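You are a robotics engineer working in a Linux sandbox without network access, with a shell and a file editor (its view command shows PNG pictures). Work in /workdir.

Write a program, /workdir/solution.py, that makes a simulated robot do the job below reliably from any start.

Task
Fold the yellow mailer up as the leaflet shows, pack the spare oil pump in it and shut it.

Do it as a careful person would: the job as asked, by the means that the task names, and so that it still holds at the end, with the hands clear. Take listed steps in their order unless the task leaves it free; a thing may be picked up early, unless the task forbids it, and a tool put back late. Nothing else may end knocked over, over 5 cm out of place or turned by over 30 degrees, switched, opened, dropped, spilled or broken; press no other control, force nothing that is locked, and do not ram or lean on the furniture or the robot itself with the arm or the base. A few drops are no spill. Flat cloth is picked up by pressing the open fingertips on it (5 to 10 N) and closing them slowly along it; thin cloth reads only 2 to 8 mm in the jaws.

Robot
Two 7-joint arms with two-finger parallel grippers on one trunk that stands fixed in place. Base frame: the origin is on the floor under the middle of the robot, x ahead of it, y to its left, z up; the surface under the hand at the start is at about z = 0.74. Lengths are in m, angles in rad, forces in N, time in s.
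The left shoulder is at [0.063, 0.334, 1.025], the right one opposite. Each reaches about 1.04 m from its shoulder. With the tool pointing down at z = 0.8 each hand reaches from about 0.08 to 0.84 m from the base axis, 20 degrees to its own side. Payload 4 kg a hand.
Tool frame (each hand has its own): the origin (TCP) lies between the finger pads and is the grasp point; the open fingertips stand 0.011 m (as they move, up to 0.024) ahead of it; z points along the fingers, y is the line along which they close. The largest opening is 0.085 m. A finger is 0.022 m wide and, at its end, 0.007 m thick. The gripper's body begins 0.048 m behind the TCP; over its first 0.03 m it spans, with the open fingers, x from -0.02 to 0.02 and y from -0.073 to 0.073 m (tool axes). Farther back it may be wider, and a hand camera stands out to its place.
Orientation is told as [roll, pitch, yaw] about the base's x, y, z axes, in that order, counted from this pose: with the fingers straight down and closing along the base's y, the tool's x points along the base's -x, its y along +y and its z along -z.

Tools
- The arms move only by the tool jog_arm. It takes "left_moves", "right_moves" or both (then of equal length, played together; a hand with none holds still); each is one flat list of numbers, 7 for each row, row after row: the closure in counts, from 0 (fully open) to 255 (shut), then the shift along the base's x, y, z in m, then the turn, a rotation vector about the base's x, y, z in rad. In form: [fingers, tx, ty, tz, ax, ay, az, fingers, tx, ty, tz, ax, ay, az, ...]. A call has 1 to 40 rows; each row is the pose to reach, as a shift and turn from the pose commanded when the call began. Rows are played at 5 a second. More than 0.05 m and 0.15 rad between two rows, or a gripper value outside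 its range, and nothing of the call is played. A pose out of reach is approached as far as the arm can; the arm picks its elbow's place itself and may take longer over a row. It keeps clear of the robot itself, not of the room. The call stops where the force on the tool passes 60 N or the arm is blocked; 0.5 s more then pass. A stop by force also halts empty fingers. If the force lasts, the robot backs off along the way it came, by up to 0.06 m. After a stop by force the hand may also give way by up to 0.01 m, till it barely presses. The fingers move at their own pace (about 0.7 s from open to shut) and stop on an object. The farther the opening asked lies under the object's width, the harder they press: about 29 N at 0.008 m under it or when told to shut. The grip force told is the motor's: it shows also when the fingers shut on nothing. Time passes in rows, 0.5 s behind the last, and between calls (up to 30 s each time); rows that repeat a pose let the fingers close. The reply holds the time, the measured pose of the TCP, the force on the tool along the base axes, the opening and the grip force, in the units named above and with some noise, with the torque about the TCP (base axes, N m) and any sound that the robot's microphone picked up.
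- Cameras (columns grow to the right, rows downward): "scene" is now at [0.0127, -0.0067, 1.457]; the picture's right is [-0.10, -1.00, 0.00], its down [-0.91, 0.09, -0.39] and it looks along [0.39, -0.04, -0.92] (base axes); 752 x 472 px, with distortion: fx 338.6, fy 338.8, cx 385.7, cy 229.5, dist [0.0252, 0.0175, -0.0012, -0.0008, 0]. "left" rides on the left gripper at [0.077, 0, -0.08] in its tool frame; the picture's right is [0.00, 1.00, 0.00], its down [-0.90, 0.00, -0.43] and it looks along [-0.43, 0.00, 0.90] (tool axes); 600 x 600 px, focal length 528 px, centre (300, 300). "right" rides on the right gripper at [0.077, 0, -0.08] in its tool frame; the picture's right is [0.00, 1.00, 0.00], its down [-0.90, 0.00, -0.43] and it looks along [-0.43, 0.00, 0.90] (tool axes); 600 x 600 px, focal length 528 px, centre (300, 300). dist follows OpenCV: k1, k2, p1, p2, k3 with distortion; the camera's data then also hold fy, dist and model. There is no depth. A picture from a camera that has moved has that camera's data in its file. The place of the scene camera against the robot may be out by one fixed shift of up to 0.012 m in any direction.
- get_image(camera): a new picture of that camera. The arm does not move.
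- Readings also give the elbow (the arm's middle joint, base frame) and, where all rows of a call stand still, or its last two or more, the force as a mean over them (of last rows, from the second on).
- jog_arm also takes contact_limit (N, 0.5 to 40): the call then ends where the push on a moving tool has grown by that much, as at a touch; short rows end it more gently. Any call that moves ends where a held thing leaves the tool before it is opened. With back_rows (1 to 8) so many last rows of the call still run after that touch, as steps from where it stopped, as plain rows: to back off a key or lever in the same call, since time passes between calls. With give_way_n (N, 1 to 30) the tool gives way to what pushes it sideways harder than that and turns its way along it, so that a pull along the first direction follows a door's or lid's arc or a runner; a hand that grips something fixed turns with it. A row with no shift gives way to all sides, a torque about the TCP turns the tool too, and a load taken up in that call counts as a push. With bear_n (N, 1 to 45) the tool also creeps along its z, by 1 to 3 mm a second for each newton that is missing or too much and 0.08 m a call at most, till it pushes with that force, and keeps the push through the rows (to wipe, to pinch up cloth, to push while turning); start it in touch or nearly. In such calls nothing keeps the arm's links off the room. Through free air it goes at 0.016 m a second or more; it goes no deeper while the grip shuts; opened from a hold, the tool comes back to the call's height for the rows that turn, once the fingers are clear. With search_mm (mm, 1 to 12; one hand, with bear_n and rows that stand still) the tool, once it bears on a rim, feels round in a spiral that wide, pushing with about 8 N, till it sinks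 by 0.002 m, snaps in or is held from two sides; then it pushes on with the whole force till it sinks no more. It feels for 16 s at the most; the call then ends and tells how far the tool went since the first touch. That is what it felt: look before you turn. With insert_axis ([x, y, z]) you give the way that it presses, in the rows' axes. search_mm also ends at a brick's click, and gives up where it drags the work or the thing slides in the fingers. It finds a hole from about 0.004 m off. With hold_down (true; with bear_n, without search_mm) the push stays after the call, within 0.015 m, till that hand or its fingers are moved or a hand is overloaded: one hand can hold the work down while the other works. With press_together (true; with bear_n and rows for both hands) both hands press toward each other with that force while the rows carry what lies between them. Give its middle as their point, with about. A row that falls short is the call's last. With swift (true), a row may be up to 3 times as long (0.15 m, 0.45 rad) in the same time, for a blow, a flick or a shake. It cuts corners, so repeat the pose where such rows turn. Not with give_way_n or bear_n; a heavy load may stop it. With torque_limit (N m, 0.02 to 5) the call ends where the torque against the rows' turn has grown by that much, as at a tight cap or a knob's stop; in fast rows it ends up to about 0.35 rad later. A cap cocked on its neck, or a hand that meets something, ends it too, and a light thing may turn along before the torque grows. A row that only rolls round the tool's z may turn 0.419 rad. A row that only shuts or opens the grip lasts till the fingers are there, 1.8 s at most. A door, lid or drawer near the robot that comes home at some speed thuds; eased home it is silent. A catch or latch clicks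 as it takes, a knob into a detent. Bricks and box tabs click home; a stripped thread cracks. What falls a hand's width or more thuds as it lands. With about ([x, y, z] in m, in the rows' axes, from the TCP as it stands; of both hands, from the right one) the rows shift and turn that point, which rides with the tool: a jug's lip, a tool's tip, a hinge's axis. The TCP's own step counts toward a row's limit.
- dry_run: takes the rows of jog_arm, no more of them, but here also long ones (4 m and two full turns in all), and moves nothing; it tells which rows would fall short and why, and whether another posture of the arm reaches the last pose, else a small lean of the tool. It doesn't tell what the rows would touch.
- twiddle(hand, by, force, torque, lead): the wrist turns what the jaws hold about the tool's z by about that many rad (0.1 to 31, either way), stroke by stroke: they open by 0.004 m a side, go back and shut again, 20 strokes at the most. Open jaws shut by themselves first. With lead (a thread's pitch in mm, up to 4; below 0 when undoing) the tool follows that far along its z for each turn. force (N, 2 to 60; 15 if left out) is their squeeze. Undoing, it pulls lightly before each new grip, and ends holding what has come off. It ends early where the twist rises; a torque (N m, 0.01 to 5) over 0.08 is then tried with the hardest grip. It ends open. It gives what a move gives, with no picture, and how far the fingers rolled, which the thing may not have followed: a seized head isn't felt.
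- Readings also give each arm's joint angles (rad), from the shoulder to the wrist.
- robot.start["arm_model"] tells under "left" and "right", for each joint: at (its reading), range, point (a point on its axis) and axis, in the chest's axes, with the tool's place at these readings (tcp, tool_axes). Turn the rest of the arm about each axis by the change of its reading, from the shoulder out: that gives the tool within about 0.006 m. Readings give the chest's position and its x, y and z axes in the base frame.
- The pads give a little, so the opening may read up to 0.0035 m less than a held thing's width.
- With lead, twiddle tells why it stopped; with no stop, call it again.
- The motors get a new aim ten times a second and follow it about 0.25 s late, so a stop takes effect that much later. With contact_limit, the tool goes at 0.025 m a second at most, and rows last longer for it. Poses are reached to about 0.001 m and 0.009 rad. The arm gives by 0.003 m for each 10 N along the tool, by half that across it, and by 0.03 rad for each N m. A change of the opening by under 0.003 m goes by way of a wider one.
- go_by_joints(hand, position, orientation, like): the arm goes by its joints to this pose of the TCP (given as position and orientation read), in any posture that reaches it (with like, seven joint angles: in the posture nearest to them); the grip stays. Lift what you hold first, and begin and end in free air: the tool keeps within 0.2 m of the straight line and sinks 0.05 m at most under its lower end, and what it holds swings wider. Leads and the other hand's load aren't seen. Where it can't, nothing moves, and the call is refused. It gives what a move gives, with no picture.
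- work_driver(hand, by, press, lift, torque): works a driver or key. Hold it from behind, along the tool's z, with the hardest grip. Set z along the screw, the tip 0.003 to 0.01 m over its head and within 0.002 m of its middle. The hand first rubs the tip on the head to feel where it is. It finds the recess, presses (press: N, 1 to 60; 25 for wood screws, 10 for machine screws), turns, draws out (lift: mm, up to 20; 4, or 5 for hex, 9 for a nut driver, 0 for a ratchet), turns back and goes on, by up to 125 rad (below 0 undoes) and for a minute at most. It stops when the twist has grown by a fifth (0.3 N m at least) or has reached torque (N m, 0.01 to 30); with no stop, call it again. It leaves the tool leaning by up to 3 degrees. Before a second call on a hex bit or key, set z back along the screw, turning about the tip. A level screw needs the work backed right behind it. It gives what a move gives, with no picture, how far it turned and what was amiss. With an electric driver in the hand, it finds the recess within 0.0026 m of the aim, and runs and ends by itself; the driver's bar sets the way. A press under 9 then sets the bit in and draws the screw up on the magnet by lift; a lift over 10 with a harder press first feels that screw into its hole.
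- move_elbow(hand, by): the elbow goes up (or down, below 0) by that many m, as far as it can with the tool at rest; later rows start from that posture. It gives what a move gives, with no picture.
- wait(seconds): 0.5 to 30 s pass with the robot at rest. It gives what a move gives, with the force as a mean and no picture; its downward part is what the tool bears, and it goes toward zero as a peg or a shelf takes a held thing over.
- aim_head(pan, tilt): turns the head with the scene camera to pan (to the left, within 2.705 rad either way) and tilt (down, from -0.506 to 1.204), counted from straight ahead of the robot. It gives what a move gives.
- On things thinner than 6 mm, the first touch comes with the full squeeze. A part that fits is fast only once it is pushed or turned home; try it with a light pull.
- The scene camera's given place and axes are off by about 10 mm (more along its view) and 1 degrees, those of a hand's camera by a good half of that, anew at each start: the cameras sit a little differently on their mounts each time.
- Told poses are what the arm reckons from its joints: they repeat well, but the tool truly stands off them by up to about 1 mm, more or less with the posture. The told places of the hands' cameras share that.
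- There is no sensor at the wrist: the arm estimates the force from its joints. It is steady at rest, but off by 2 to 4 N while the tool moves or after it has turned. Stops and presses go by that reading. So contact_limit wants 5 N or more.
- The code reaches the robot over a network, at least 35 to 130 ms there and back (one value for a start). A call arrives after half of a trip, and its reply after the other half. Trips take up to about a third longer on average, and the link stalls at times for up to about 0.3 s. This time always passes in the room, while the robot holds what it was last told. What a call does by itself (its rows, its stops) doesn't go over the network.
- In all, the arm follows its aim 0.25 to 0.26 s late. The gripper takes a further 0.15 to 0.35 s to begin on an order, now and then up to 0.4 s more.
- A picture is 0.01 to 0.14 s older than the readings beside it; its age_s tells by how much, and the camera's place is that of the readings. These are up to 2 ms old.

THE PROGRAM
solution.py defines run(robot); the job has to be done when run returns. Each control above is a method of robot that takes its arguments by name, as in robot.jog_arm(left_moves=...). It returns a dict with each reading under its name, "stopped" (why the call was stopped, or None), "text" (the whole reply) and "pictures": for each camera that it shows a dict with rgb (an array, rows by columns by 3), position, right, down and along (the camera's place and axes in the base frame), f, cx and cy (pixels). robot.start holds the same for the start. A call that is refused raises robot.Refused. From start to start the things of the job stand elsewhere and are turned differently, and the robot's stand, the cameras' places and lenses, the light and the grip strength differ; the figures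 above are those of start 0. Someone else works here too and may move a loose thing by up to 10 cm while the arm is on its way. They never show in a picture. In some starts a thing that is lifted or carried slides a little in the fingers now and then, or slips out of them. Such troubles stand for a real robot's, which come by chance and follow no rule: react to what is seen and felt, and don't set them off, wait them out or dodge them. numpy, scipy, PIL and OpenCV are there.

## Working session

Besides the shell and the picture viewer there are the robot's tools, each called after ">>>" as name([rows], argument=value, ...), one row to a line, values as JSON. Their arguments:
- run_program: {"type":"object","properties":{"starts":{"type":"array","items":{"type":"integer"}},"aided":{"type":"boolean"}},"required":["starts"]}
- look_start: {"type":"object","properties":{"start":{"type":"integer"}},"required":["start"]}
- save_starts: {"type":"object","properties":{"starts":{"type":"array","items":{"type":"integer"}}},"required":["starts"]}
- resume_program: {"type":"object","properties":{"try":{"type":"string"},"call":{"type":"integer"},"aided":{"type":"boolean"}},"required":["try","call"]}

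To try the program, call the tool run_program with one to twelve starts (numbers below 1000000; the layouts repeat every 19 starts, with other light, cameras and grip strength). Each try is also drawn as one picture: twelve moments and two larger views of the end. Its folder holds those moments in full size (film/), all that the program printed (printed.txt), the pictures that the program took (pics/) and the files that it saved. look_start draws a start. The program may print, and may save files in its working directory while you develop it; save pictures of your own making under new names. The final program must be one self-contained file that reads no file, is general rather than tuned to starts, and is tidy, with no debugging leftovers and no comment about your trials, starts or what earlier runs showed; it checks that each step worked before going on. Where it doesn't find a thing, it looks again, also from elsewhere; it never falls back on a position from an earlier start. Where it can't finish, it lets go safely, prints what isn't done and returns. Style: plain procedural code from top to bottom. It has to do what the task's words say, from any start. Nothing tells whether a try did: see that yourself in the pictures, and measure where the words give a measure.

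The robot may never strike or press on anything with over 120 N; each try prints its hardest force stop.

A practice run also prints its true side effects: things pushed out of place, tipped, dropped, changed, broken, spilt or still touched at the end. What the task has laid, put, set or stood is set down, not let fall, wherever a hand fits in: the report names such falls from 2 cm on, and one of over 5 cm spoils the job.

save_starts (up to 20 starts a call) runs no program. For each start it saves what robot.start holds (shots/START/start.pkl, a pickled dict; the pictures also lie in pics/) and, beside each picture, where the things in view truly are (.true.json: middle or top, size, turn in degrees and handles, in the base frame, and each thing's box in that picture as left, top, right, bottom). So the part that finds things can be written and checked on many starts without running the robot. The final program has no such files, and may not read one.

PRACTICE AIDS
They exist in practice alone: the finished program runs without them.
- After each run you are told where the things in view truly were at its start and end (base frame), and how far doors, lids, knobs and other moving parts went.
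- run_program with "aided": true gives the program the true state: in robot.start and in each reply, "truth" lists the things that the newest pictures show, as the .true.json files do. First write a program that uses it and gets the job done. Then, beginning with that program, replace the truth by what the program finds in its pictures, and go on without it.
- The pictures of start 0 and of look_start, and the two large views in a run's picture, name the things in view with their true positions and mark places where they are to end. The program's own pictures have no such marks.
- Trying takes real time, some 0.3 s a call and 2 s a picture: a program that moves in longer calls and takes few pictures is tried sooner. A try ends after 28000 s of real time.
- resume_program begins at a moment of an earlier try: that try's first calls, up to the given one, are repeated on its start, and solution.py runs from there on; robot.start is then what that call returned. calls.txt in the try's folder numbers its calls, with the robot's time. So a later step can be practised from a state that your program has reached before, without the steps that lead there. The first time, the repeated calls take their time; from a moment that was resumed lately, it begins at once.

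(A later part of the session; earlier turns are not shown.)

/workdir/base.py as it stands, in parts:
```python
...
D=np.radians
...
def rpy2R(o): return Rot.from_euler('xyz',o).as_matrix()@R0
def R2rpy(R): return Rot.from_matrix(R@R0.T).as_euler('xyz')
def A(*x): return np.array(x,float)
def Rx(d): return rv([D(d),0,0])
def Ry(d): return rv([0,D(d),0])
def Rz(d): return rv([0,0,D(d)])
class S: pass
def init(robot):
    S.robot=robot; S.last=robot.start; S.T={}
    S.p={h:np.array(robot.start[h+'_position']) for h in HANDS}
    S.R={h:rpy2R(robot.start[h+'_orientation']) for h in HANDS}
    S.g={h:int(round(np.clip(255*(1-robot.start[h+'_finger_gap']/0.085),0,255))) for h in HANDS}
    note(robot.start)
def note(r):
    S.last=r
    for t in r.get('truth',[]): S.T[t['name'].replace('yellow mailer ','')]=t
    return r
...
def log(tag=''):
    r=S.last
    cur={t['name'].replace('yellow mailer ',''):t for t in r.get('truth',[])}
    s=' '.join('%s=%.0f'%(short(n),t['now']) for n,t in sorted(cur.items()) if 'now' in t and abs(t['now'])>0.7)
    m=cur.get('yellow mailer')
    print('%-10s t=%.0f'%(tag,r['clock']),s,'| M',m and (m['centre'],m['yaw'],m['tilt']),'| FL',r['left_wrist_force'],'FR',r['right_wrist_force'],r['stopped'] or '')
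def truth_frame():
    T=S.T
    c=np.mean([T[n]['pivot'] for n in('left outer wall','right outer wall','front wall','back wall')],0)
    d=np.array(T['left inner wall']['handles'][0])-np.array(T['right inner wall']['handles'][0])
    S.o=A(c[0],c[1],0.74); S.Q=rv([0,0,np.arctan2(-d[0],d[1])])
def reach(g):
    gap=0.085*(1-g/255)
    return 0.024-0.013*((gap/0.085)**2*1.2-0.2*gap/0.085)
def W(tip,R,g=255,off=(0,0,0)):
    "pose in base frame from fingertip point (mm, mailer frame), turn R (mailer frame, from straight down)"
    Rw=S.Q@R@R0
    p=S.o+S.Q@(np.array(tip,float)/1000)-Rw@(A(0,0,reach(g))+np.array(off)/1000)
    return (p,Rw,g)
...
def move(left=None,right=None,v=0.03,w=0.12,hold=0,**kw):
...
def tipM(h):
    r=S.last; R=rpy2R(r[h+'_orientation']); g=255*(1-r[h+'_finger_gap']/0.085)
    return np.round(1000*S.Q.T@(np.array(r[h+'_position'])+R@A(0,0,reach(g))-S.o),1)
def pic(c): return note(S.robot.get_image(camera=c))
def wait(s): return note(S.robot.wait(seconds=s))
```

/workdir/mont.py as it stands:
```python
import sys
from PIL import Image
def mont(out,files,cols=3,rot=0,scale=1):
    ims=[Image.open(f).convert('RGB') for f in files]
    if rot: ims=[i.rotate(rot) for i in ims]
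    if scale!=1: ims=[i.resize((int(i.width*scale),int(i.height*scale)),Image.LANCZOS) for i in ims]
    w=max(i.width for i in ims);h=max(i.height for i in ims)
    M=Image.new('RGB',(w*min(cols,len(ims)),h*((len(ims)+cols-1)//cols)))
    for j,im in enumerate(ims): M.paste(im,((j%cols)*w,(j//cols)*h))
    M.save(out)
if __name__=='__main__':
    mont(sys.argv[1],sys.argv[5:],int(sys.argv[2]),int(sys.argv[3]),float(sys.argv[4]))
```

```bash
cd /workdir; R=runs/004_start0; ls $R/pics/*.png | tr '\n' ' '; head -8 $R/printed.txt; P=$R/pics; python3 mont.py v/a.png 3 0 1 $(ls $P/*.png | tail -9 | head -6)
```

```text
runs/004_start0/pics/000_left.png runs/004_start0/pics/000_right.png runs/004_start0/pics/000_scene.png runs/004_start0/pics/002_scene.png runs/004_start0/pics/004_scene.png runs/004_start0/pics/005_left.png runs/004_start0/pics/006_right.png runs/004_start0/pics/030_scene.png runs/004_start0/pics/031_left.png runs/004_start0/pics/032_right.png runs/004_start0/pics/040_scene.png runs/004_start0/pics/041_left.png runs/004_start0/pics/042_right.png [0.4585 0.1815 0.74  ] [ 0.99906573 -0.04321658 -0.        ]
L10        t=9  | M ([0.459, 0.181, 0.741], -92.0, 0) | FL [0.7, 3.9, 2.9] FR [-0.8, 2.1, -2.9] 
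[24.7 65.9  9.8]
L9         t=11  | M ([0.459, 0.181, 0.741], -92.0, 0) | FL [1.3, 3.1, 2.5] FR [-1.4, 1.2, -2.6] 
[24.7 65.6  9.1]
L8         t=12  | M ([0.459, 0.181, 0.741], -92.0, 0) | FL [1.0, 2.5, 3.2] FR [-1.1, 1.4, -3.2] 
[24.9 65.6  8.4]
L7         t=13  | M ([0.459, 0.181, 0.741], -92.0, 0) | FL [0.6, 2.4, 5.5] FR [-1.4, 1.3, -2.4] 
```

View /workdir/v/a.png

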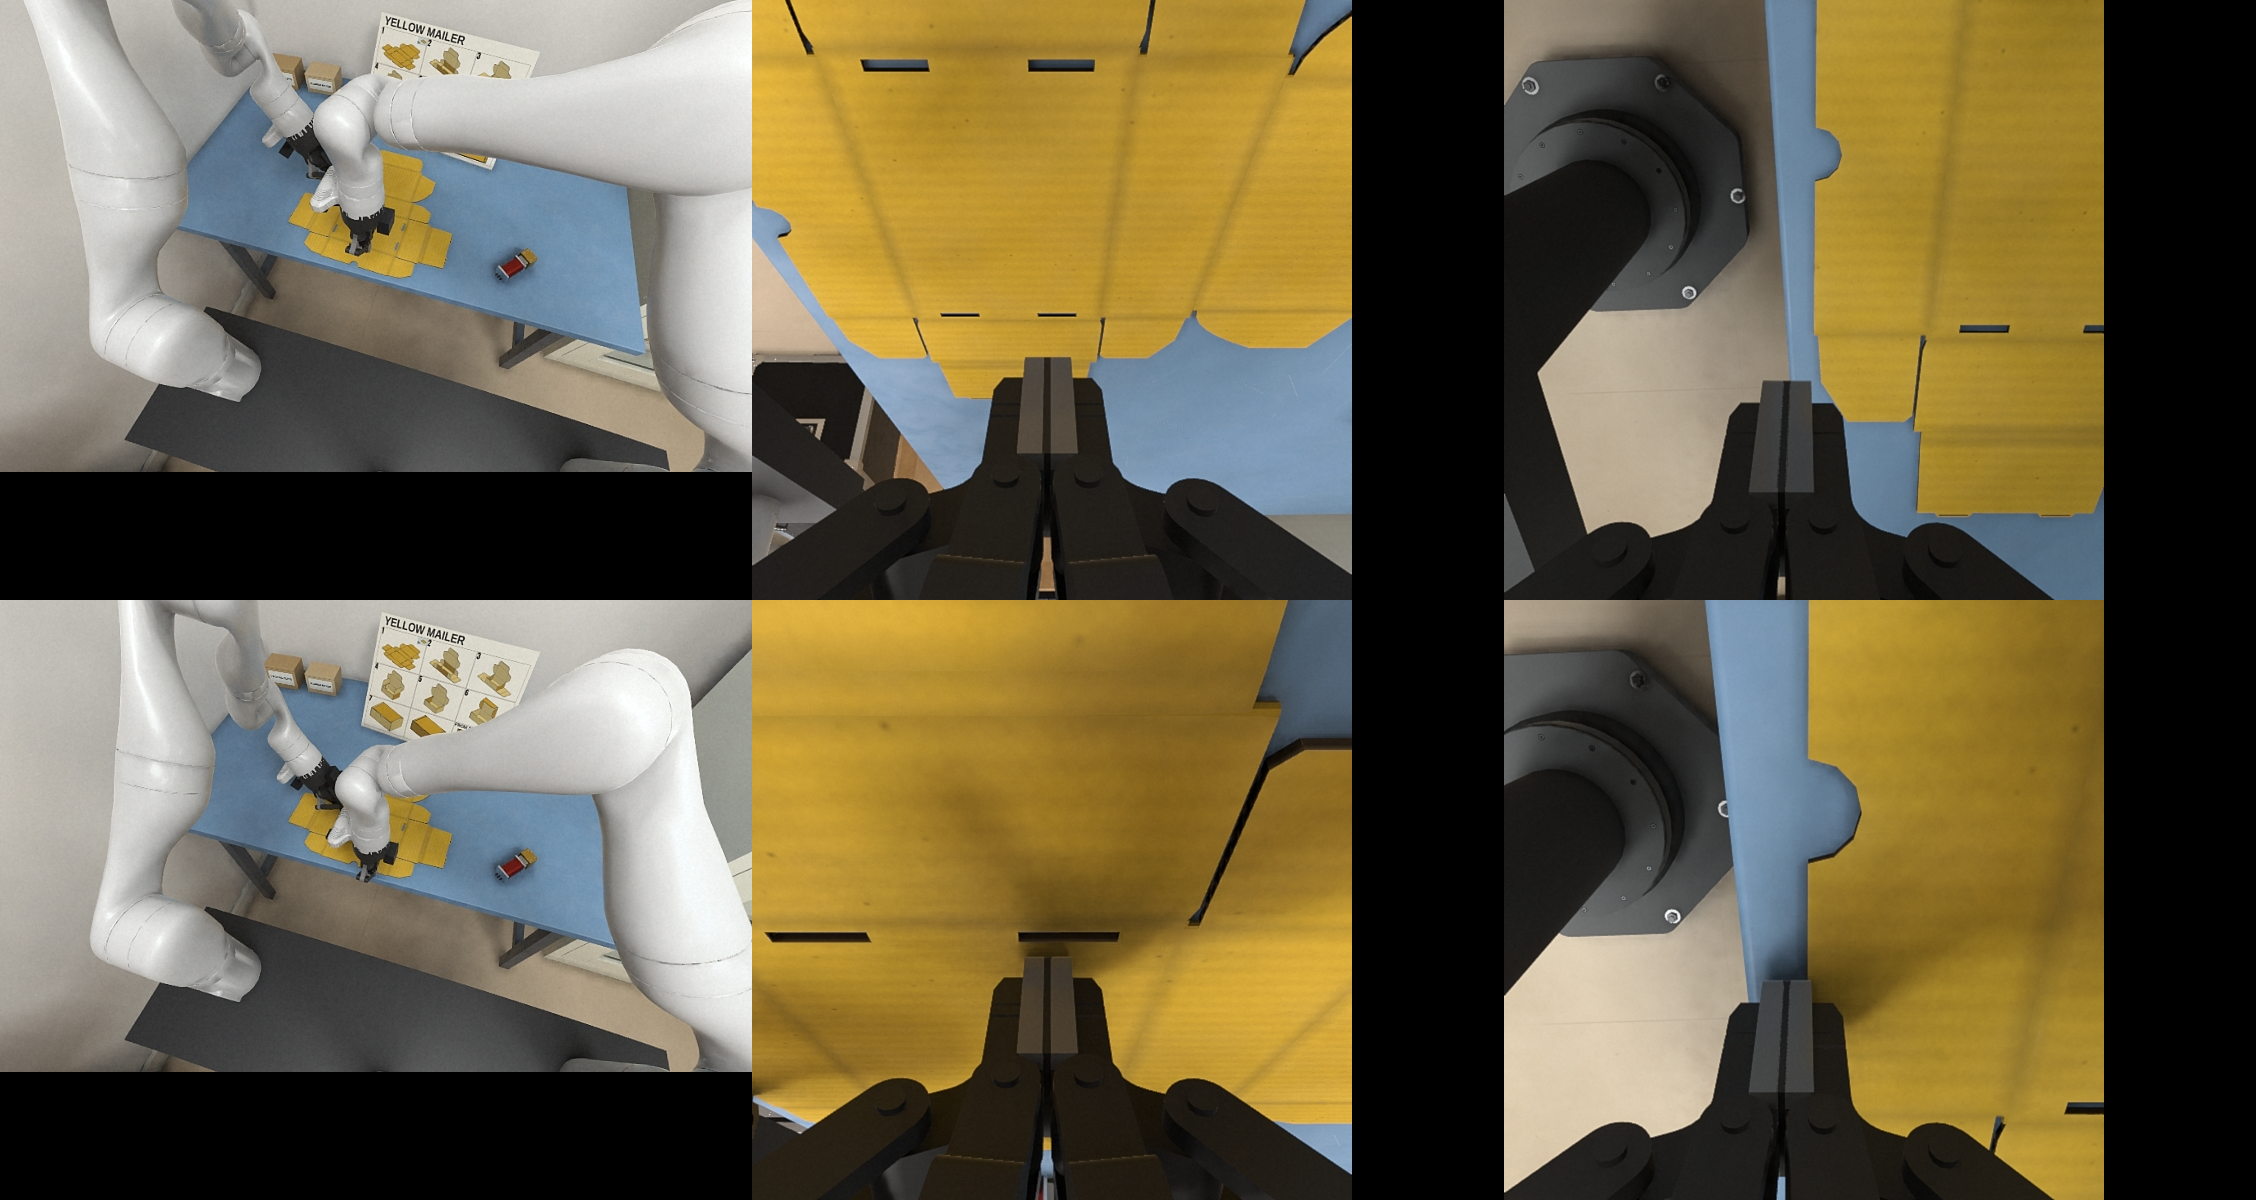

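```bash
cd /workdir; cat base.py > solution.py; cat >> solution.py <<'EOF'
def run(robot):
    init(robot)
    note(robot.aim_head(pan=0.3,tilt=1.0)); pic('scene')
    truth_frame(); print(S.o,S.Q[:,0])
    RL=Rx(-30)@Rz(-90)
    RR=Ry(-8)@Rz(-90)
    for g in (0,50,100,150,200,230,240,255,128):
        move(right=(S.p['right'],S.R['right'],g),hold=3); print(g,S.last['right_finger_gap'])
    g=128; gap=S.last['right_finger_gap']*1000; off=(0,-gap/2,0)
    move(left=W((25,65,120),RL),right=W((-120,-40,120),RR,g,off))
    move(left=W((25,65,15),RL))
    move(left=W((25,65,0),RL),v=0.005,hold=2); log('L')
    move(right=W((-116,-50,10),RR,g,off))
    for z in (3,2,1,0,-1,-2):
        move(right=W((-116,-50,z),RR,g,off),hold=2); log('R%d'%z); print(tipM('right'))
    move(right=W((-115,-50,0.5),RR,g,off))
    for u in (-113,-112,-111,-110,-109,-108):
        move(right=W((u,-50,0.5),RR,g,off),hold=2); log('Ru%d'%u); print(tipM('right'),S.last['right_finger_gap'])
    pic('right');pic('scene')
    for a in (5,10,15,20,30,40):
        move(right=W((-56.5-51.5*np.cos(D(a)),-50,0.5+51.5*np.sin(D(a))),RR,g,off),v=0.003); log('a%d'%a)
    pic('right');pic('scene')
    move(right=W((-130,-50,60),RR,g,off)); log('rel'); wait(5); log('wait')
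EOF
```

```text
(no output)
```

>>> run_program(starts=[0], aided=true)

```text
start 0: the program ran to its end; ended at 55 s after 40 calls; force stops 0; side effects: spares mailer is still touched; picture: runs/005_start0/film.png
truly, at the start (base frame, m): yellow mailer middle [0.459, 0.181, 0.741], turned -92.0 degrees; spare oil pump middle [0.448, -0.183, 0.757], turned 137.0 degrees; yellow mailer inside top [0.463, 0.181, 0.743], turned -92.0 degrees; yellow mailer left inner wall middle [0.466, 0.358, 0.741], turned to 0.0 degrees (shut 90.0, open 0.0); yellow mailer left wall top middle [0.465, 0.328, 0.741], turned to 0.0 degrees (shut 90.0, open 0.0); yellow mailer left outer wall middle [0.464, 0.297, 0.741], turned to -0.0 degrees (shut 90.0, open 0.0); yellow mailer right inner wall middle [0.451, 0.004, 0.741], turned to 0.0 degrees (shut 90.0, open 0.0); yellow mailer left back ear middle [0.546, 0.287, 0.741], turned to 0.0 degrees (shut 90.0, open 0.0); yellow mailer right wall top middle [0.452, 0.035, 0.741], turned to 0.0 degrees (shut 90.0, open 0.0); yellow mailer left front ear middle [0.381, 0.295, 0.741], turned to -0.0 degrees (shut 90.0, open 0.0); yellow mailer left lid wing middle [0.63, 0.271, 0.741], turned to 0.0 degrees (shut 90.0, open 0.0); yellow mailer right back ear middle [0.537, 0.068, 0.741], turned to 0.0 degrees (shut 90.0, open 0.0); yellow mailer right outer wall middle [0.454, 0.065, 0.741], turned to -0.0 degrees (shut 90.0, open 0.0); yellow mailer back wall middle [0.543, 0.178, 0.741], turned to -0.0 degrees (shut 90.0, open 0.0); yellow mailer right lid wing middle [0.622, 0.077, 0.741], turned to 0.0 degrees (shut 90.0, open 0.0); yellow mailer front wall middle [0.375, 0.185, 0.741], turned to 0.0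 degrees (shut 90.0, open 0.0)
truly, at the end (base frame, m): yellow mailer middle [0.46, 0.181, 0.741], turned -92.0 degrees; spare oil pump middle [0.448, -0.183, 0.757], turned 137.0 degrees; yellow mailer inside top [0.464, 0.181, 0.743], turned -92.0 degrees; yellow mailer left outer wall middle [0.464, 0.297, 0.741], turned to 0.0 degrees (shut 90.0, open 0.0); yellow mailer left back ear middle [0.546, 0.288, 0.742], turned to 0.0 degrees (shut 90.0, open 0.0); yellow mailer left wall top middle [0.465, 0.328, 0.742], turned to -0.0 degrees (shut 90.0, open 0.0); yellow mailer front wall middle [0.377, 0.184, 0.742], turned to 0.9 degrees (shut 90.0, open 0.0); yellow mailer back wall middle [0.544, 0.178, 0.741], turned to 0.0 degrees (shut 90.0, open 0.0); yellow mailer left inner wall middle [0.466, 0.358, 0.742], turned to -0.0 degrees (shut 90.0, open 0.0); yellow mailer right front ear middle [0.374, 0.074, 0.742], turned to -0.0 degrees (shut 90.0, open 0.0); yellow mailer left front ear middle [0.381, 0.293, 0.742], turned to 0.0 degrees (shut 90.0, open 0.0); yellow mailer left lid wing middle [0.631, 0.272, 0.741], turned to 0.0 degrees (shut 90.0, open 0.0); yellow mailer right outer wall middle [0.456, 0.065, 0.742], turned to -0.0 degrees (shut 90.0, open 0.0); yellow mailer lid middle [0.627, 0.175, 0.742], turned to -0.0 degrees (shut 90.0, open 0.0); yellow mailer right wall top middle [0.455, 0.034, 0.742], turned to -0.0 degrees (shut 90.0, open 0.0); yellow mailer right inner wall middle [0.454, 0.004, 0.742], turned to -0.0 degrees (shut 90.0, open 0.0)
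truly, parts that move: yellow mailer left inner wall turns from 90 (shut) to 0 (open) degrees: 0 at the start, 0 to 0 on the way, -0 at the end; yellow mailer left wall top turns from 90 (shut) to 0 (open) degrees: 0 at the start, 0 to 0 on the way, -0 at the end; yellow mailer left outer wall turns from 90 (shut) to 0 (open) degrees: -0 at the start, -0 to -0 on the way, 0 at the end; yellow mailer right inner wall turns from 90 (shut) to 0 (open) degrees: 0 at the start, 0 to 0 on the way, -0 at the end; yellow mailer left back ear turns from 90 (shut) to 0 (open) degrees: 0 at the start, 0 to 0 on the way, 0 at the end; yellow mailer right wall top turns from 90 (shut) to 0 (open) degrees: 0 at the start, 0 to 0 on the way, -0 at the end; yellow mailer left front ear turns from 90 (shut) to 0 (open) degrees: -0 at the start, -0 to -0 on the way, 0 at the end; yellow mailer left lid wing turns from 90 (shut) to 0 (open) degrees: 0 at the start, 0 to 0 on the way, 0 at the end
0.        ]
0 0.0852
50 0.0684
100 0.0523
150 0.0353
200 0.0185
230 0.0084
240 0.0055
255 0.0
128 0.042
L          t=25  | M ([0.459, 0.181, 0.741], -92.0, 0) | FL [-3.5, 3.4, 21.2] FR [-4.2, 1.4, -3.3] 
R3         t=27  | M ([0.459, 0.181, 0.741], -92.0, 0) | FL [-3.5, 3.6, 21.1] FR [-3.4, 1.3, -2.2] 
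[-95.5 -49.8   5.8]
R2         t=28  | M ([0.459, 0.181, 0.741], -92.0, 0) | FL [-3.2, 3.6, 20.9] FR [-2.0, 0.9, -2.2] 
[-95.7 -50.    5.1]
R1         t=30  | M ([0.459, 0.181, 0.741], -92.0, 0) | FL [-3.0, 3.6, 20.9] FR [-3.2, 1.8, 0.0] 
[-95.  -49.5   4.6]
R0         t=31  | M ([0.459, 0.181, 0.741], -92.0, 0) | FL [-3.1, 3.6, 20.8] FR [-2.5, 1.7, 1.5] 
[-95.  -50.    4.5]
R-1        t=32  | M ([0.459, 0.181, 0.741], -92.0, 0) | FL [-3.1, 3.8, 20.8] FR [-2.6, 1.6, 1.7] 
[-95.  -50.    4.5]
R-2        t=33  | M ([0.459, 0.181, 0.741], -92.0, 0) | FL [-3.0, 3.8, 20.8] FR [-2.9, 1.4, 2.9] 
[-94.9 -50.    4.6]
Ru-113     t=35  | M ([0.459, 0.181, 0.741], -92.0, 0) | FL [-2.9, 3.7, 20.8] FR [-6.3, 1.6, 1.1] 
[-92.8 -49.7   4.5] 0.0425
Ru-112     t=36  | M ([0.459, 0.181, 0.741], -92.0, 0) | FL [-2.9, 3.7, 20.8] FR [-6.6, 1.3, 1.3] 
[-92.8 -49.7   4.5] 0.0425
Ru-111     t=38  | M ([0.459, 0.181, 0.741], -92.0, 0) | FL [-2.8, 3.5, 20.9] FR [-5.4, 1.4, 1.3] 
[-91.1 -50.    4.5] 0.0425
Ru-110     t=39  | M ([0.459, 0.181, 0.741], -92.0, 0) | FL [-2.6, 3.4, 20.9] FR [-7.1, 2.5, 1.7] 
[-90.  -49.9   4.6] 0.0425
Ru-109     t=40  | M ([0.459, 0.181, 0.741], -92.0, 0) | FL [-2.6, 3.3, 20.7] FR [-8.2, 2.7, 1.4] 
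[-89.8 -49.8   4.5] 0.0427
Ru-108     t=41  | M ([0.459, 0.181, 0.741], -92.0, 0) | FL [-2.3, 3.5, 20.6] FR [-9.8, 2.0, 2.1] 
[-89.7 -49.9   4.2] 0.0427
a5         t=43 fw=1 | M ([0.46, 0.181, 0.741], -92.0, 0) | FL [-2.0, 3.0, 20.4] FR [-4.9, 0.4, -2.2] 
a10        t=44 fw=1 | M ([0.46, 0.181, 0.741], -92.0, 0) | FL [-1.8, 3.3, 20.3] FR [-4.5, 1.8, -2.1] 
a15        t=45 fw=1 | M ([0.46, 0.181, 0.741], -92.0, 0) | FL [-2.1, 3.2, 20.2] FR [-3.7, 2.2, -2.1] 
a20        t=46 fw=1 | M ([0.46, 0.181, 0.741], -92.0, 0) | FL [-2.0, 3.2, 20.3] FR [-2.4, 0.1, -2.6] 
a30        t=47 fw=1 | M ([0.46, 0.181, 0.741], -92.0, 0) | FL [-2.0, 2.6, 20.5] FR [-5.0, 1.4, -2.6] 
a40        t=48 fw=1 | M ([0.46, 0.181, 0.741], -92.0, 0) | FL [-1.8, 3.3, 20.7] FR [-2.1, 2.1, -3.7] 
rel        t=49 fw=1 | M ([0.46, 0.181, 0.741], -92.0, 0) | FL [-1.9, 3.0, 20.2] FR [-3.0, 0.5, -2.0] 
wait       t=55 fw=1 | M ([0.46, 0.181, 0.741], -92.0, 0) | FL [-2.0, 2.9, 20.5] FR [-2.0, 0.2, -2.0]
```

```bash
cd /workdir; R=$(ls -d runs/* | tail -1); head -32 $R/printed.txt | sed 's/| M.*| FL/| FL/'
```

```text
[0.4585 0.1815 0.74  ] [ 0.99906573 -0.04321658 -0.        ]
0 0.0852
50 0.0684
100 0.0523
150 0.0353
200 0.0185
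230 0.0084
240 0.0055
255 0.0
128 0.042
L          t=25  | FL [-3.5, 3.4, 21.2] FR [-4.2, 1.4, -3.3] 
R3         t=27  | FL [-3.5, 3.6, 21.1] FR [-3.4, 1.3, -2.2] 
[-95.5 -49.8   5.8]
R2         t=28  | FL [-3.2, 3.6, 20.9] FR [-2.0, 0.9, -2.2] 
[-95.7 -50.    5.1]
R1         t=30  | FL [-3.0, 3.6, 20.9] FR [-3.2, 1.8, 0.0] 
[-95.  -49.5   4.6]
R0         t=31  | FL [-3.1, 3.6, 20.8] FR [-2.5, 1.7, 1.5] 
[-95.  -50.    4.5]
R-1        t=32  | FL [-3.1, 3.8, 20.8] FR [-2.6, 1.6, 1.7] 
[-95.  -50.    4.5]
R-2        t=33  | FL [-3.0, 3.8, 20.8] FR [-2.9, 1.4, 2.9] 
[-94.9 -50.    4.6]
Ru-113     t=35  | FL [-2.9, 3.7, 20.8] FR [-6.3, 1.6, 1.1] 
[-92.8 -49.7   4.5] 0.0425
Ru-112     t=36  | FL [-2.9, 3.7, 20.8] FR [-6.6, 1.3, 1.3] 
[-92.8 -49.7   4.5] 0.0425
Ru-111     t=38  | FL [-2.8, 3.5, 20.9] FR [-5.4, 1.4, 1.3] 
[-91.1 -50.    4.5] 0.0425
Ru-110     t=39  | FL [-2.6, 3.4, 20.9] FR [-7.1, 2.5, 1.7] 
[-90.  -49.9   4.6] 0.0425
Ru-109     t=40  | FL [-2.6, 3.3, 20.7] FR [-8.2, 2.7, 1.4] 
```

```bash
cd /workdir; cat >> base.py <<'EOF'
def gapof(g): return np.interp(g,[0,50,100,150,200,230,240,255],[85.2,68.4,52.3,35.3,18.5,8.4,5.5,0])
def gfor(gap): return float(np.interp(-gap,-A(85.2,68.4,52.3,35.3,18.5,8.4,5.5,0),[0,50,100,150,200,230,240,255]))
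def ptM(h,off=(0,0,0)):
    r=S.last; R=rpy2R(r[h+'_orientation']); g=255*(1-r[h+'_finger_gap']/0.085)
    return np.round(1000*S.Q.T@(np.array(r[h+'_position'])+R@(A(0,0,reach(g))+np.array(off)/1000)-S.o),1)
EOF
cat base.py > solution.py; cat >> solution.py <<'EOF'
def run(robot):
    init(robot)
    note(robot.aim_head(pan=0.3,tilt=1.0)); pic('scene')
    truth_frame(); print(S.o,S.Q[:,0])
    RL=Rx(-30)@Rz(-90)
    RR=Ry(-5)@Rz(-90)
    g=50; off=(0,-gapof(g)/2,0)
    move(left=W((25,45,120),RL),right=W((-120,-40,120),RR,g,off))
    move(left=W((25,45,15),RL))
    move(left=W((25,45,-2),RL),v=0.005,hold=2); log('L')
    move(right=W((-116,-50,10),RR,g,off))
    for z in (2,0,-1):
        move(right=W((-116,-50,z),RR,g,off),hold=2); log('R%d'%z); print(ptM('right',off))
    for u in (-112,-110,-108,-107):
        move(right=W((u,-50,0),RR,g,off),hold=2); log('Ru%d'%u); print(ptM('right',off),S.last['right_finger_gap'])
    for a in (1,2,3,4,5,6,8,10,15,20,30,40):
        move(right=W((-56.5-50.5*np.cos(D(a)),-50,0+50.5*np.sin(D(a))),RR,g,off),v=0.001); log('a%d'%a);print(ptM('right',off))
        if a==3: pic('right');pic('scene')
    move(right=W((-130,-50,60),RR,g,off)); log('rel'); wait(5); log('wait')
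    print('\n'*3000)
EOF
cat > pr.sh <<'EOF'
R=$(ls -d runs/* | tail -1); echo $R; grep -v '^$' $R/printed.txt | sed "$1"
EOF
```

```text
(no output)
```

>>> run_program(starts=[0], aided=true)

```text
start 0: the program ran to its end; ended at 40 s after 29 calls; force stops 0; side effects: spares mailer is still touched; picture: runs/006_start0/film.png
truly, at the start (base frame, m): yellow mailer middle [0.459, 0.181, 0.741], turned -92.0 degrees; spare oil pump middle [0.448, -0.183, 0.757], turned 137.0 degrees; yellow mailer inside top [0.463, 0.181, 0.743], turned -92.0 degrees; yellow mailer left inner wall middle [0.466, 0.358, 0.741], turned to 0.0 degrees (shut 90.0, open 0.0); yellow mailer left wall top middle [0.465, 0.328, 0.741], turned to 0.0 degrees (shut 90.0, open 0.0); yellow mailer left outer wall middle [0.464, 0.297, 0.741], turned to -0.0 degrees (shut 90.0, open 0.0); yellow mailer right inner wall middle [0.451, 0.004, 0.741], turned to 0.0 degrees (shut 90.0, open 0.0); yellow mailer left back ear middle [0.546, 0.287, 0.741], turned to 0.0 degrees (shut 90.0, open 0.0); yellow mailer right wall top middle [0.452, 0.035, 0.741], turned to 0.0 degrees (shut 90.0, open 0.0); yellow mailer left front ear middle [0.381, 0.295, 0.741], turned to -0.0 degrees (shut 90.0, open 0.0); yellow mailer left lid wing middle [0.63, 0.271, 0.741], turned to 0.0 degrees (shut 90.0, open 0.0); yellow mailer right back ear middle [0.537, 0.068, 0.741], turned to 0.0 degrees (shut 90.0, open 0.0); yellow mailer right outer wall middle [0.454, 0.065, 0.741], turned to -0.0 degrees (shut 90.0, open 0.0); yellow mailer back wall middle [0.543, 0.178, 0.741], turned to -0.0 degrees (shut 90.0, open 0.0); yellow mailer right lid wing middle [0.622, 0.077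, 0.741], turned to 0.0 degrees (shut 90.0, open 0.0); yellow mailer front wall middle [0.375, 0.185, 0.741], turned to 0.0 degrees (shut 90.0, open 0.0)
truly, at the end (base frame, m): yellow mailer middle [0.461, 0.181, 0.741], turned -92.0 degrees; spare oil pump middle [0.448, -0.183, 0.757], turned 137.0 degrees; yellow mailer inside top [0.465, 0.181, 0.743], turned -92.0 degrees; yellow mailer left outer wall middle [0.464, 0.297, 0.742], turned to 0.0 degrees (shut 90.0, open 0.0); yellow mailer left back ear middle [0.547, 0.288, 0.742], turned to 0.0 degrees (shut 90.0, open 0.0); yellow mailer back wall middle [0.545, 0.178, 0.741], turned to 0.0 degrees (shut 90.0, open 0.0); yellow mailer front wall middle [0.377, 0.183, 0.742], turned to 0.8 degrees (shut 90.0, open 0.0); yellow mailer left wall top middle [0.465, 0.328, 0.742], turned to -0.0 degrees (shut 90.0, open 0.0); yellow mailer right front ear middle [0.375, 0.074, 0.742], turned to -0.0 degrees (shut 90.0, open 0.0); yellow mailer left front ear middle [0.381, 0.293, 0.742], turned to 0.0 degrees (shut 90.0, open 0.0); yellow mailer left inner wall middle [0.466, 0.358, 0.742], turned to -0.0 degrees (shut 90.0, open 0.0); yellow mailer right outer wall middle [0.457, 0.065, 0.742], turned to 0.0 degrees (shut 90.0, open 0.0); yellow mailer left lid wing middle [0.631, 0.273, 0.741], turned to 0.0 degrees (shut 90.0, open 0.0); yellow mailer lid middle [0.627, 0.176, 0.742], turned to -0.0 degrees (shut 90.0, open 0.0); yellow mailer right wall top middle [0.456, 0.034, 0.742], turned to -0.0 degrees (shut 90.0, open 0.0); yellow mailer right back ear middle [0.54, 0.069, 0.742], turned to 0.0 degrees (shut 90.0, open 0.0)
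truly, parts that move: yellow mailer left inner wall turns from 90 (shut) to 0 (open) degrees: 0 at the start, 0 to 0 on the way, -0 at the end; yellow mailer left wall top turns from 90 (shut) to 0 (open) degrees: 0 at the start, 0 to 0 on the way, -0 at the end; yellow mailer left outer wall turns from 90 (shut) to 0 (open) degrees: -0 at the start, -0 to -0 on the way, 0 at the end; yellow mailer right inner wall turns from 90 (shut) to 0 (open) degrees: 0 at the start, 0 to 0 on the way, -0 at the end; yellow mailer left back ear turns from 90 (shut) to 0 (open) degrees: 0 at the start, 0 to 0 on the way, 0 at the end; yellow mailer right wall top turns from 90 (shut) to 0 (open) degrees: 0 at the start, 0 to 0 on the way, -0 at the end; yellow mailer left front ear turns from 90 (shut) to 0 (open) degrees: -0 at the start, -0 to -0 on the way, 0 at the end; yellow mailer left lid wing turns from 90 (shut) to 0 (open) degrees: 0 at the start, 0 to 0 on the way, 0 at the end
```

```bash
cd /workdir; sh pr.sh 's/| M.*| FL/| FL/' | paste -s -d' \n' 
```

```text
runs/006_start0 [0.4585 0.1815 0.74  ] [ 0.99906573 -0.04321658 -0.        ]
L          t=8  | FL [-4.0, 3.4, 24.8] FR [-2.3, 1.9, -2.2]  R2         t=11  | FL [-3.9, 3.8, 24.6] FR [-3.2, 0.9, -1.0] 
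[-116.3  -50.6    2.7] R0         t=12  | FL [-3.8, 3.8, 24.5] FR [-2.3, 3.1, -1.4] 
[-116.7  -50.2    1.1] R-1        t=13  | FL [-3.7, 3.5, 24.6] FR [-4.3, 0.5, 1.9] 
[-116.4  -50.2    1.1] Ru-112     t=14  | FL [-3.6, 3.6, 24.8] FR [-5.2, 3.2, -0.6] 
[-113.1  -49.6    1.4] 0.0689 Ru-110     t=16  | FL [-3.4, 3.8, 24.8] FR [-4.7, 1.6, 0.7] 
[-111.2  -50.2    1.3] 0.0689 Ru-108     t=17  | FL [-3.2, 3.7, 24.6] FR [-5.9, 2.0, 1.5] 
[-110.7  -50.2    1.2] 0.0691 Ru-107     t=18  | FL [-3.1, 3.6, 24.5] FR [-6.6, 1.4, 1.8] 
[-110.5  -50.4    1.1] 0.0691 a1         t=19  | FL [-3.2, 3.5, 24.2] FR [-6.2, 2.1, -0.1] 
[-110.4  -50.6    1.1] a2         t=20  | FL [-2.4, 3.7, 24.4] FR [-6.6, 1.3, -1.7] 
[-110.   -51.4    1.3] a3         t=20  | FL [-2.6, 3.3, 24.4] FR [-7.9, 1.7, -3.1] 
[-109.5  -51.7    1.7] a4         t=21  | FL [-2.3, 3.3, 24.7] FR [-7.0, 1.4, -3.3] 
[-109.4  -51.9    1.8] a5         t=22 fw=2 | FL [-2.5, 3.1, 24.7] FR [-7.0, 0.9, -3.1] 
[-108.9  -51.8    3. ] a6         t=23 fw=3 | FL [-1.9, 3.1, 24.6] FR [-7.7, 1.8, -4.3] 
[-108.6  -51.8    4. ] a8         t=24 fw=3 | FL [-2.0, 2.9, 24.6] FR [-7.4, 0.4, -3.9] 
[-108.3  -51.4    5.3] a10        t=25 fw=1 | FL [-2.4, 3.0, 24.5] FR [-3.3, 1.7, -3.1] 
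[-106.4  -50.     8.9] a15        t=26 fw=1 | FL [-2.4, 3.2, 24.5] FR [-3.0, 2.3, -1.0] 
[-105.5  -49.6   13.4] a20        t=28 fw=1 | FL [-2.3, 3.3, 24.6] FR [-2.1, 1.0, -2.5] 
[-104.4  -50.    17.3] a30        t=30 fw=1 | FL [-2.1, 3.3, 24.3] FR [-2.6, 2.2, -3.0] 
[-100.4  -49.6   25.9] a40        t=33 fw=1 | FL [-2.2, 3.4, 24.4] FR [-4.0, 2.0, -3.9] 
[-95.1 -49.8  33.4] rel        t=34 fw=1 | FL [-2.1, 2.9, 24.2] FR [-2.6, 2.4, -2.1] 
wait       t=40 fw=1 | FL [-2.0, 2.6, 24.2] FR [-4.5, 1.6, -2.0] 
```

```bash
cd /workdir; cat base.py > solution.py; cat >> solution.py <<'EOF'
def run(robot):
    init(robot)
    note(robot.aim_head(pan=0.3,tilt=1.0)); pic('scene')
    truth_frame(); print(S.o,S.Q[:,0])
    RL=Ry(10)@Rx(-30)@Rz(-90)
    RR=Ry(-6)@Rz(-90)
    g=50; off=(0,-gapof(g)/2,0); V=-30
    move(left=W((35,V,120),RL),right=W((-120,V,120),RR,g,off))
    move(left=W((35,V,15),RL))
    move(left=W((35,V,-3),RL),v=0.005,hold=2); log('L')
    move(right=W((-116,V,10),RR,g,off))
    move(right=W((-116,V,-0.5),RR,g,off),hold=2); log('R'); print(ptM('right',off))
    for u in (-108,-106,-104):
        move(right=W((u,V,0),RR,g,off),v=0.002,hold=1); log('Ru%d'%u); print(ptM('right',off),S.last['right_finger_gap'])
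    for a in (3,6,9,12,15,20,30,40,50):
        r=47.5+min(3,a/10)
        move(right=W((-56.5-r*np.cos(D(a)),V,0+r*np.sin(D(a))),RR,g,off),v=0.002); log('a%d'%a);print(ptM('right',off))
        if a==20: pic('right');pic('scene')
    move(right=W((-130,V,40),RR,g,off)); log('rel'); wait(5); log('wait');pic('scene')
    print('\n'*3000)
EOF
```

```text
(no output)
```

>>> run_program(starts=[0], aided=true)

```text
start 0: the program ran to its end; ended at 33 s after 24 calls; force stops 0; side effects: spares mailer is still touched; picture: runs/007_start0/film.png
truly, at the start (base frame, m): yellow mailer middle [0.459, 0.181, 0.741], turned -92.0 degrees; spare oil pump middle [0.448, -0.183, 0.757], turned 137.0 degrees; yellow mailer inside top [0.463, 0.181, 0.743], turned -92.0 degrees; yellow mailer left inner wall middle [0.466, 0.358, 0.741], turned to 0.0 degrees (shut 90.0, open 0.0); yellow mailer left wall top middle [0.465, 0.328, 0.741], turned to 0.0 degrees (shut 90.0, open 0.0); yellow mailer left outer wall middle [0.464, 0.297, 0.741], turned to -0.0 degrees (shut 90.0, open 0.0); yellow mailer right inner wall middle [0.451, 0.004, 0.741], turned to 0.0 degrees (shut 90.0, open 0.0); yellow mailer left back ear middle [0.546, 0.287, 0.741], turned to 0.0 degrees (shut 90.0, open 0.0); yellow mailer right wall top middle [0.452, 0.035, 0.741], turned to 0.0 degrees (shut 90.0, open 0.0); yellow mailer left front ear middle [0.381, 0.295, 0.741], turned to -0.0 degrees (shut 90.0, open 0.0); yellow mailer left lid wing middle [0.63, 0.271, 0.741], turned to 0.0 degrees (shut 90.0, open 0.0); yellow mailer right back ear middle [0.537, 0.068, 0.741], turned to 0.0 degrees (shut 90.0, open 0.0); yellow mailer right outer wall middle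 [0.454, 0.065, 0.741], turned to -0.0 degrees (shut 90.0, open 0.0); yellow mailer back wall middle [0.543, 0.178, 0.741], turned to -0.0 degrees (shut 90.0, open 0.0); yellow mailer right lid wing middle [0.622, 0.077, 0.741], turned to 0.0 degrees (shut 90.0, open 0.0); yellow mailer front wall middle [0.375, 0.185, 0.741], turned to 0.0 degrees (shut 90.0, open 0.0)
truly, at the end (base frame, m): yellow mailer middle [0.461, 0.181, 0.741], turned -92.0 degrees; spare oil pump middle [0.448, -0.183, 0.757], turned 137.0 degrees; yellow mailer inside top [0.465, 0.18, 0.743], turned -92.0 degrees; yellow mailer back wall middle [0.545, 0.178, 0.741], turned to 0.0 degrees (shut 90.0, open 0.0); yellow mailer front wall middle [0.377, 0.184, 0.742], turned to -0.0 degrees (shut 90.0, open 0.0); yellow mailer right front ear middle [0.374, 0.074, 0.741], turned to 0.0 degrees (shut 90.0, open 0.0); yellow mailer right back ear middle [0.539, 0.068, 0.742], turned to 0.0 degrees (shut 90.0, open 0.0); yellow mailer right outer wall middle [0.457, 0.065, 0.741], turned to 0.0 degrees (shut 90.0, open 0.0); yellow mailer lid middle [0.627, 0.175, 0.742], turned to -0.0 degrees (shut 90.0, open 0.0); yellow mailer right wall top middle [0.455, 0.034, 0.742], turned to -0.0 degrees (shut 90.0, open 0.0); yellow mailer left back ear middle [0.548, 0.287, 0.742], turned to 0.0 degrees (shut 90.0, open 0.0); yellow mailer left outer wall middle [0.465, 0.297, 0.742], turned to 0.0 degrees (shut 90.0, open 0.0); yellow mailer left front ear middle [0.382, 0.293, 0.742], turned to -0.0 degrees (shut 90.0, open 0.0); yellow mailer right lid wing middle [0.625, 0.078, 0.741], turned to 0.0 degrees (shut 90.0, open 0.0); yellow mailer right inner wall middle [0.454, 0.004, 0.742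], turned to -0.0 degrees (shut 90.0, open 0.0); yellow mailer left wall top middle [0.466, 0.327, 0.742], turned to -0.0 degrees (shut 90.0, open 0.0)
truly, parts that move: yellow mailer left inner wall turns from 90 (shut) to 0 (open) degrees: 0 at the start, 0 to 0 on the way, 0 at the end; yellow mailer left wall top turns from 90 (shut) to 0 (open) degrees: 0 at the start, 0 to 0 on the way, -0 at the end; yellow mailer left outer wall turns from 90 (shut) to 0 (open) degrees: -0 at the start, -0 to -0 on the way, 0 at the end; yellow mailer right inner wall turns from 90 (shut) to 0 (open) degrees: 0 at the start, 0 to 0 on the way, -0 at the end; yellow mailer left back ear turns from 90 (shut) to 0 (open) degrees: 0 at the start, 0 to 0 on the way, 0 at the end; yellow mailer right wall top turns from 90 (shut) to 0 (open) degrees: 0 at the start, 0 to 0 on the way, -0 at the end; yellow mailer left front ear turns from 90 (shut) to 0 (open) degrees: -0 at the start, -0 to -0 on the way, -0 at the end; yellow mailer left lid wing turns from 90 (shut) to 0 (open) degrees: 0 at the start, 0 to 0 on the way, -0 at the end
```

```bash
cd /workdir; sh pr.sh 's/| M.*| FL/| FL/' 
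```

```text
runs/007_start0
[0.4585 0.1815 0.74  ] [ 0.99906573 -0.04321658 -0.        ]
L          t=8  | FL [-5.3, 3.1, 25.7] FR [-2.3, 1.9, -2.6] 
R          t=11  | FL [-5.1, 3.4, 25.2] FR [-3.7, -0.5, 2.0] 
[-116.4  -30.4    1.5]
Ru-108     t=13  | FL [-4.7, 3.1, 25.2] FR [-7.0, 3.5, 0.8] 
[-110.5  -29.5    1.4] 0.0691
Ru-106     t=14  | FL [-4.1, 2.8, 25.1] FR [-9.4, 1.6, 1.6] 
[-110.1  -29.6    1.5] 0.0696
Ru-104     t=15  | FL [-2.8, 2.4, 25.0] FR [-10.5, 1.9, -0.6] 
[-109.3  -29.7    1.5] 0.0696
a3         t=16  | FL [-1.5, 2.4, 24.8] FR [-9.3, 2.7, -1.7] 
[-108.5  -30.3    1.5]
a6         t=17 fw=2 | FL [-1.3, 2.5, 24.7] FR [-6.9, 3.5, -2.9] 
[-108.7  -30.4    3.7]
a9         t=18 fw=5 | FL [-1.4, 2.0, 24.4] FR [-7.4, 2.3, -3.9] 
[-108.5  -30.5    6.1]
a12        t=19 fw=7 | FL [-1.4, 2.0, 24.2] FR [-7.8, 3.9, -4.8] 
[-108.1  -30.4    8. ]
a15        t=20  | FL [-1.3, 2.5, 24.6] FR [-2.9, 2.0, -2.4] 
[-103.5  -30.4   12.9]
a20        t=21  | FL [-1.4, 2.2, 24.4] FR [-2.7, 1.0, -2.0] 
[-103.4  -29.4   17.1]
a30        t=23  | FL [-1.2, 2.1, 24.8] FR [-4.0, 1.9, -4.9] 
[-100.4  -30.    25.5]
a40        t=24  | FL [-1.4, 2.1, 25.0] FR [-4.4, 2.0, -2.5] 
[-95.4 -30.1  33. ]
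a50        t=26  | FL [-1.6, 2.2, 24.7] FR [-4.3, 2.6, -2.3] 
[-89.2 -30.   38.9]
rel        t=27  | FL [-1.6, 2.3, 25.0] FR [-2.7, 1.3, -3.0] 
wait       t=32  | FL [-1.6, 2.5, 24.8] FR [-2.3, 1.4, -1.9] 
```

```bash
cd /workdir; cat base.py > solution.py; cat >> solution.py <<'EOF'
def run(robot):
    init(robot)
    note(robot.aim_head(pan=0.3,tilt=1.0)); pic('scene')
    truth_frame(); print(S.o,S.Q[:,0])
    RL=Ry(10)@Rx(-30)@Rz(-90)
    RR=Ry(-4)@Rz(-90)
    g=20; off=(0,-gapof(g)/2,0); V=-30
    move(left=W((35,V,120),RL),right=W((-120,V,120),RR,g,off))
    move(left=W((35,V,15),RL))
    move(left=W((35,V,-7),RL),v=0.005,hold=2); log('L');print(ptM('left'))
    move(right=W((-116,V,10),RR,g,off))
    move(right=W((-116,V,-0.5),RR,g,off),hold=2); log('R'); print(ptM('right',off))
    for u in (-104,-100,-97):
        move(right=W((u,V,0),RR,g,off),v=0.002); log('Ru%d'%u); print(ptM('right',off),S.last['right_finger_gap'],ptM('left'),R2rpy(S.R['right']),S.last['right_orientation'])
    for a in (6,12,18,24,30,40,50,60):
        r=54.5; e=14*min(1,max(0,(50-a)/30))
        move(right=W((-56.5-r*np.cos(D(a))+e,V,0+r*np.sin(D(a))-(14-e)*0.3),RR,g,off),v=0.002); log('a%d'%a);print(ptM('right',off))
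        if a==24: pic('right');pic('scene')
    move(right=W((-130,V,40),RR,g,off)); log('rel'); wait(5); log('wait');pic('scene')
    print('\n'*3000)
EOF
```

```text
(no output)
```

>>> run_program(starts=[0], aided=true)

```text
start 0: the program ran to its end; ended at 32 s after 23 calls; force stops 0; side effects: spares mailer is still touched; picture: runs/008_start0/film.png
truly, at the start (base frame, m): yellow mailer middle [0.459, 0.181, 0.741], turned -92.0 degrees; spare oil pump middle [0.448, -0.183, 0.757], turned 137.0 degrees; yellow mailer inside top [0.463, 0.181, 0.743], turned -92.0 degrees; yellow mailer left inner wall middle [0.466, 0.358, 0.741], turned to 0.0 degrees (shut 90.0, open 0.0); yellow mailer left wall top middle [0.465, 0.328, 0.741], turned to 0.0 degrees (shut 90.0, open 0.0); yellow mailer left outer wall middle [0.464, 0.297, 0.741], turned to -0.0 degrees (shut 90.0, open 0.0); yellow mailer right inner wall middle [0.451, 0.004, 0.741], turned to 0.0 degrees (shut 90.0, open 0.0); yellow mailer left back ear middle [0.546, 0.287, 0.741], turned to 0.0 degrees (shut 90.0, open 0.0); yellow mailer right wall top middle [0.452, 0.035, 0.741], turned to 0.0 degrees (shut 90.0, open 0.0); yellow mailer left front ear middle [0.381, 0.295, 0.741], turned to -0.0 degrees (shut 90.0, open 0.0); yellow mailer left lid wing middle [0.63, 0.271, 0.741], turned to 0.0 degrees (shut 90.0, open 0.0); yellow mailer right back ear middle [0.537, 0.068, 0.741], turned to 0.0 degrees (shut 90.0, open 0.0); yellow mailer right outer wall middle [0.454, 0.065, 0.741], turned to -0.0 degrees (shut 90.0, open 0.0); yellow mailer back wall middle [0.543, 0.178, 0.741], turned to -0.0 degrees (shut 90.0, open 0.0); yellow mailer right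 lid wing middle [0.622, 0.077, 0.741], turned to 0.0 degrees (shut 90.0, open 0.0); yellow mailer front wall middle [0.375, 0.185, 0.741], turned to 0.0 degrees (shut 90.0, open 0.0)
truly, at the end (base frame, m): yellow mailer middle [0.464, 0.181, 0.741], turned -93.0 degrees; spare oil pump middle [0.448, -0.183, 0.757], turned 137.0 degrees; yellow mailer inside top [0.468, 0.181, 0.743], turned -93.0 degrees; yellow mailer back wall middle [0.548, 0.177, 0.742], turned to 0.1 degrees (shut 90.0, open 0.0); yellow mailer front wall middle [0.38, 0.185, 0.743], turned to 2.7 degrees (shut 90.0, open 0.0); yellow mailer right front ear middle [0.376, 0.075, 0.743], turned to 0.0 degrees (shut 90.0, open 0.0); yellow mailer right back ear middle [0.541, 0.068, 0.742], turned to 0.0 degrees (shut 90.0, open 0.0); yellow mailer right outer wall middle [0.459, 0.065, 0.742], turned to 0.4 degrees (shut 90.0, open 0.0); yellow mailer lid middle [0.63, 0.174, 0.742], turned to -0.1 degrees (shut 90.0, open 0.0); yellow mailer right wall top middle [0.457, 0.034, 0.742], turned to -0.0 degrees (shut 90.0, open 0.0); yellow mailer left back ear middle [0.551, 0.287, 0.742], turned to 0.0 degrees (shut 90.0, open 0.0); yellow mailer left outer wall middle [0.469, 0.297, 0.742], turned to 0.0 degrees (shut 90.0, open 0.0); yellow mailer left front ear middle [0.386, 0.294, 0.743], turned to 0.0 degrees (shut 90.0, open 0.0); yellow mailer right lid wing middle [0.627, 0.077, 0.742], turned to -0.0 degrees (shut 90.0, open 0.0); yellow mailer right inner wall middle [0.456, 0.004, 0.742], turned to -0.0 degrees (shut 90.0, open 0.0); yellow mailer left wall top middle [0.47, 0.328, 0.742], turned to -0.0 degrees (shut 90.0, open 0.0)
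truly, parts that move: yellow mailer left inner wall turns from 90 (shut) to 0 (open) degrees: 0 at the start, 0 to 0 on the way, 0 at the end; yellow mailer left wall top turns from 90 (shut) to 0 (open) degrees: 0 at the start, 0 to 0 on the way, -0 at the end; yellow mailer left outer wall turns from 90 (shut) to 0 (open) degrees: -0 at the start, -0 to -0 on the way, 0 at the end; yellow mailer right inner wall turns from 90 (shut) to 0 (open) degrees: 0 at the start, 0 to 0 on the way, -0 at the end; yellow mailer left back ear turns from 90 (shut) to 0 (open) degrees: 0 at the start, 0 to 0 on the way, 0 at the end; yellow mailer right wall top turns from 90 (shut) to 0 (open) degrees: 0 at the start, 0 to 0 on the way, -0 at the end; yellow mailer left front ear turns from 90 (shut) to 0 (open) degrees: -0 at the start, -0 to -0 on the way, 0 at the end; yellow mailer left lid wing turns from 90 (shut) to 0 (open) degrees: 0 at the start, 0 to 0 on the way, -0 at the end
```

```bash
cd /workdir; sh pr.sh 's/| M.*| FL/| FL/' 
```

```text
runs/008_start0
[0.4585 0.1815 0.74  ] [ 0.99906573 -0.04321658 -0.        ]
L          t=9  | FL [-7.3, 3.9, 33.6] FR [-2.1, 2.1, -2.7] 
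[ 34.6 -30.1   7.6]
R          t=11  | FL [-6.9, 3.9, 33.0] FR [-2.6, 0.4, 1.1] 
[-116.   -30.3    0.9]
Ru-104     t=13  | FL [-5.8, 4.0, 32.3] FR [-11.4, 0.2, 0.2] 
[-109.2  -30.4    0.9] 0.0809 [ 35.7 -30.3   7.5] [ 0.06981317  0.         -1.61402637] [0.061, 0.0, -1.609]
Ru-100     t=14  | FL [-1.5, 4.0, 31.4] FR [-11.7, 1.9, -2.3] 
[-106.7  -30.2    0.7] 0.0809 [ 37.8 -29.9   7.7] [ 0.06981317  0.         -1.61402637] [0.06, -0.002, -1.609]
Ru-97      t=15  | FL [-0.7, 3.9, 31.5] FR [-13.4, 0.8, 0.1] 
[-105.9  -29.8    0.7] 0.0811 [ 38.6 -30.3   7.6] [ 0.06981317  0.         -1.61402637] [0.056, -0.002, -1.607]
a6         t=17 fw=4 | FL [-0.1, 4.1, 31.1] FR [-12.3, 1.8, -2.5] 
[-105.5  -30.1    5. ]
a12        t=18 fw=10 | FL [0.2, 3.3, 30.6] FR [-12.5, 0.3, -3.8] 
[-104.5  -30.1    9.9]
a18        t=19 fw=14 | FL [0.5, 3.2, 29.9] FR [-12.0, 1.7, -4.9] 
[-103.1  -30.3   14.5]
a24        t=20 fw=19 | FL [0.6, 3.2, 30.3] FR [-12.6, 1.4, -3.2] 
[-101.6  -30.3   19.5]
a30        t=22 fw=3 | FL [0.2, 3.3, 31.1] FR [-2.9, 0.8, -3.4] 
[-94.8 -30.   26.3]
a40        t=23 fw=3 | FL [0.5, 3.2, 31.0] FR [-4.1, 2.4, -4.0] 
[-93.9 -30.   32.7]
a50        t=24 fw=3 | FL [0.3, 3.2, 31.2] FR [-3.9, 1.0, -2.9] 
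[-91.7 -29.4  38.6]
a60        t=26 fw=3 | FL [0.1, 3.2, 31.0] FR [-4.2, 2.9, -1.6] 
[-83.9 -29.7  43.6]
rel        t=27 fw=3 | FL [0.1, 3.4, 30.8] FR [-3.0, 0.6, -2.6] 
wait       t=32 fw=3 | FL [0.0, 3.6, 31.0] FR [-2.3, 1.3, -1.4] 
```

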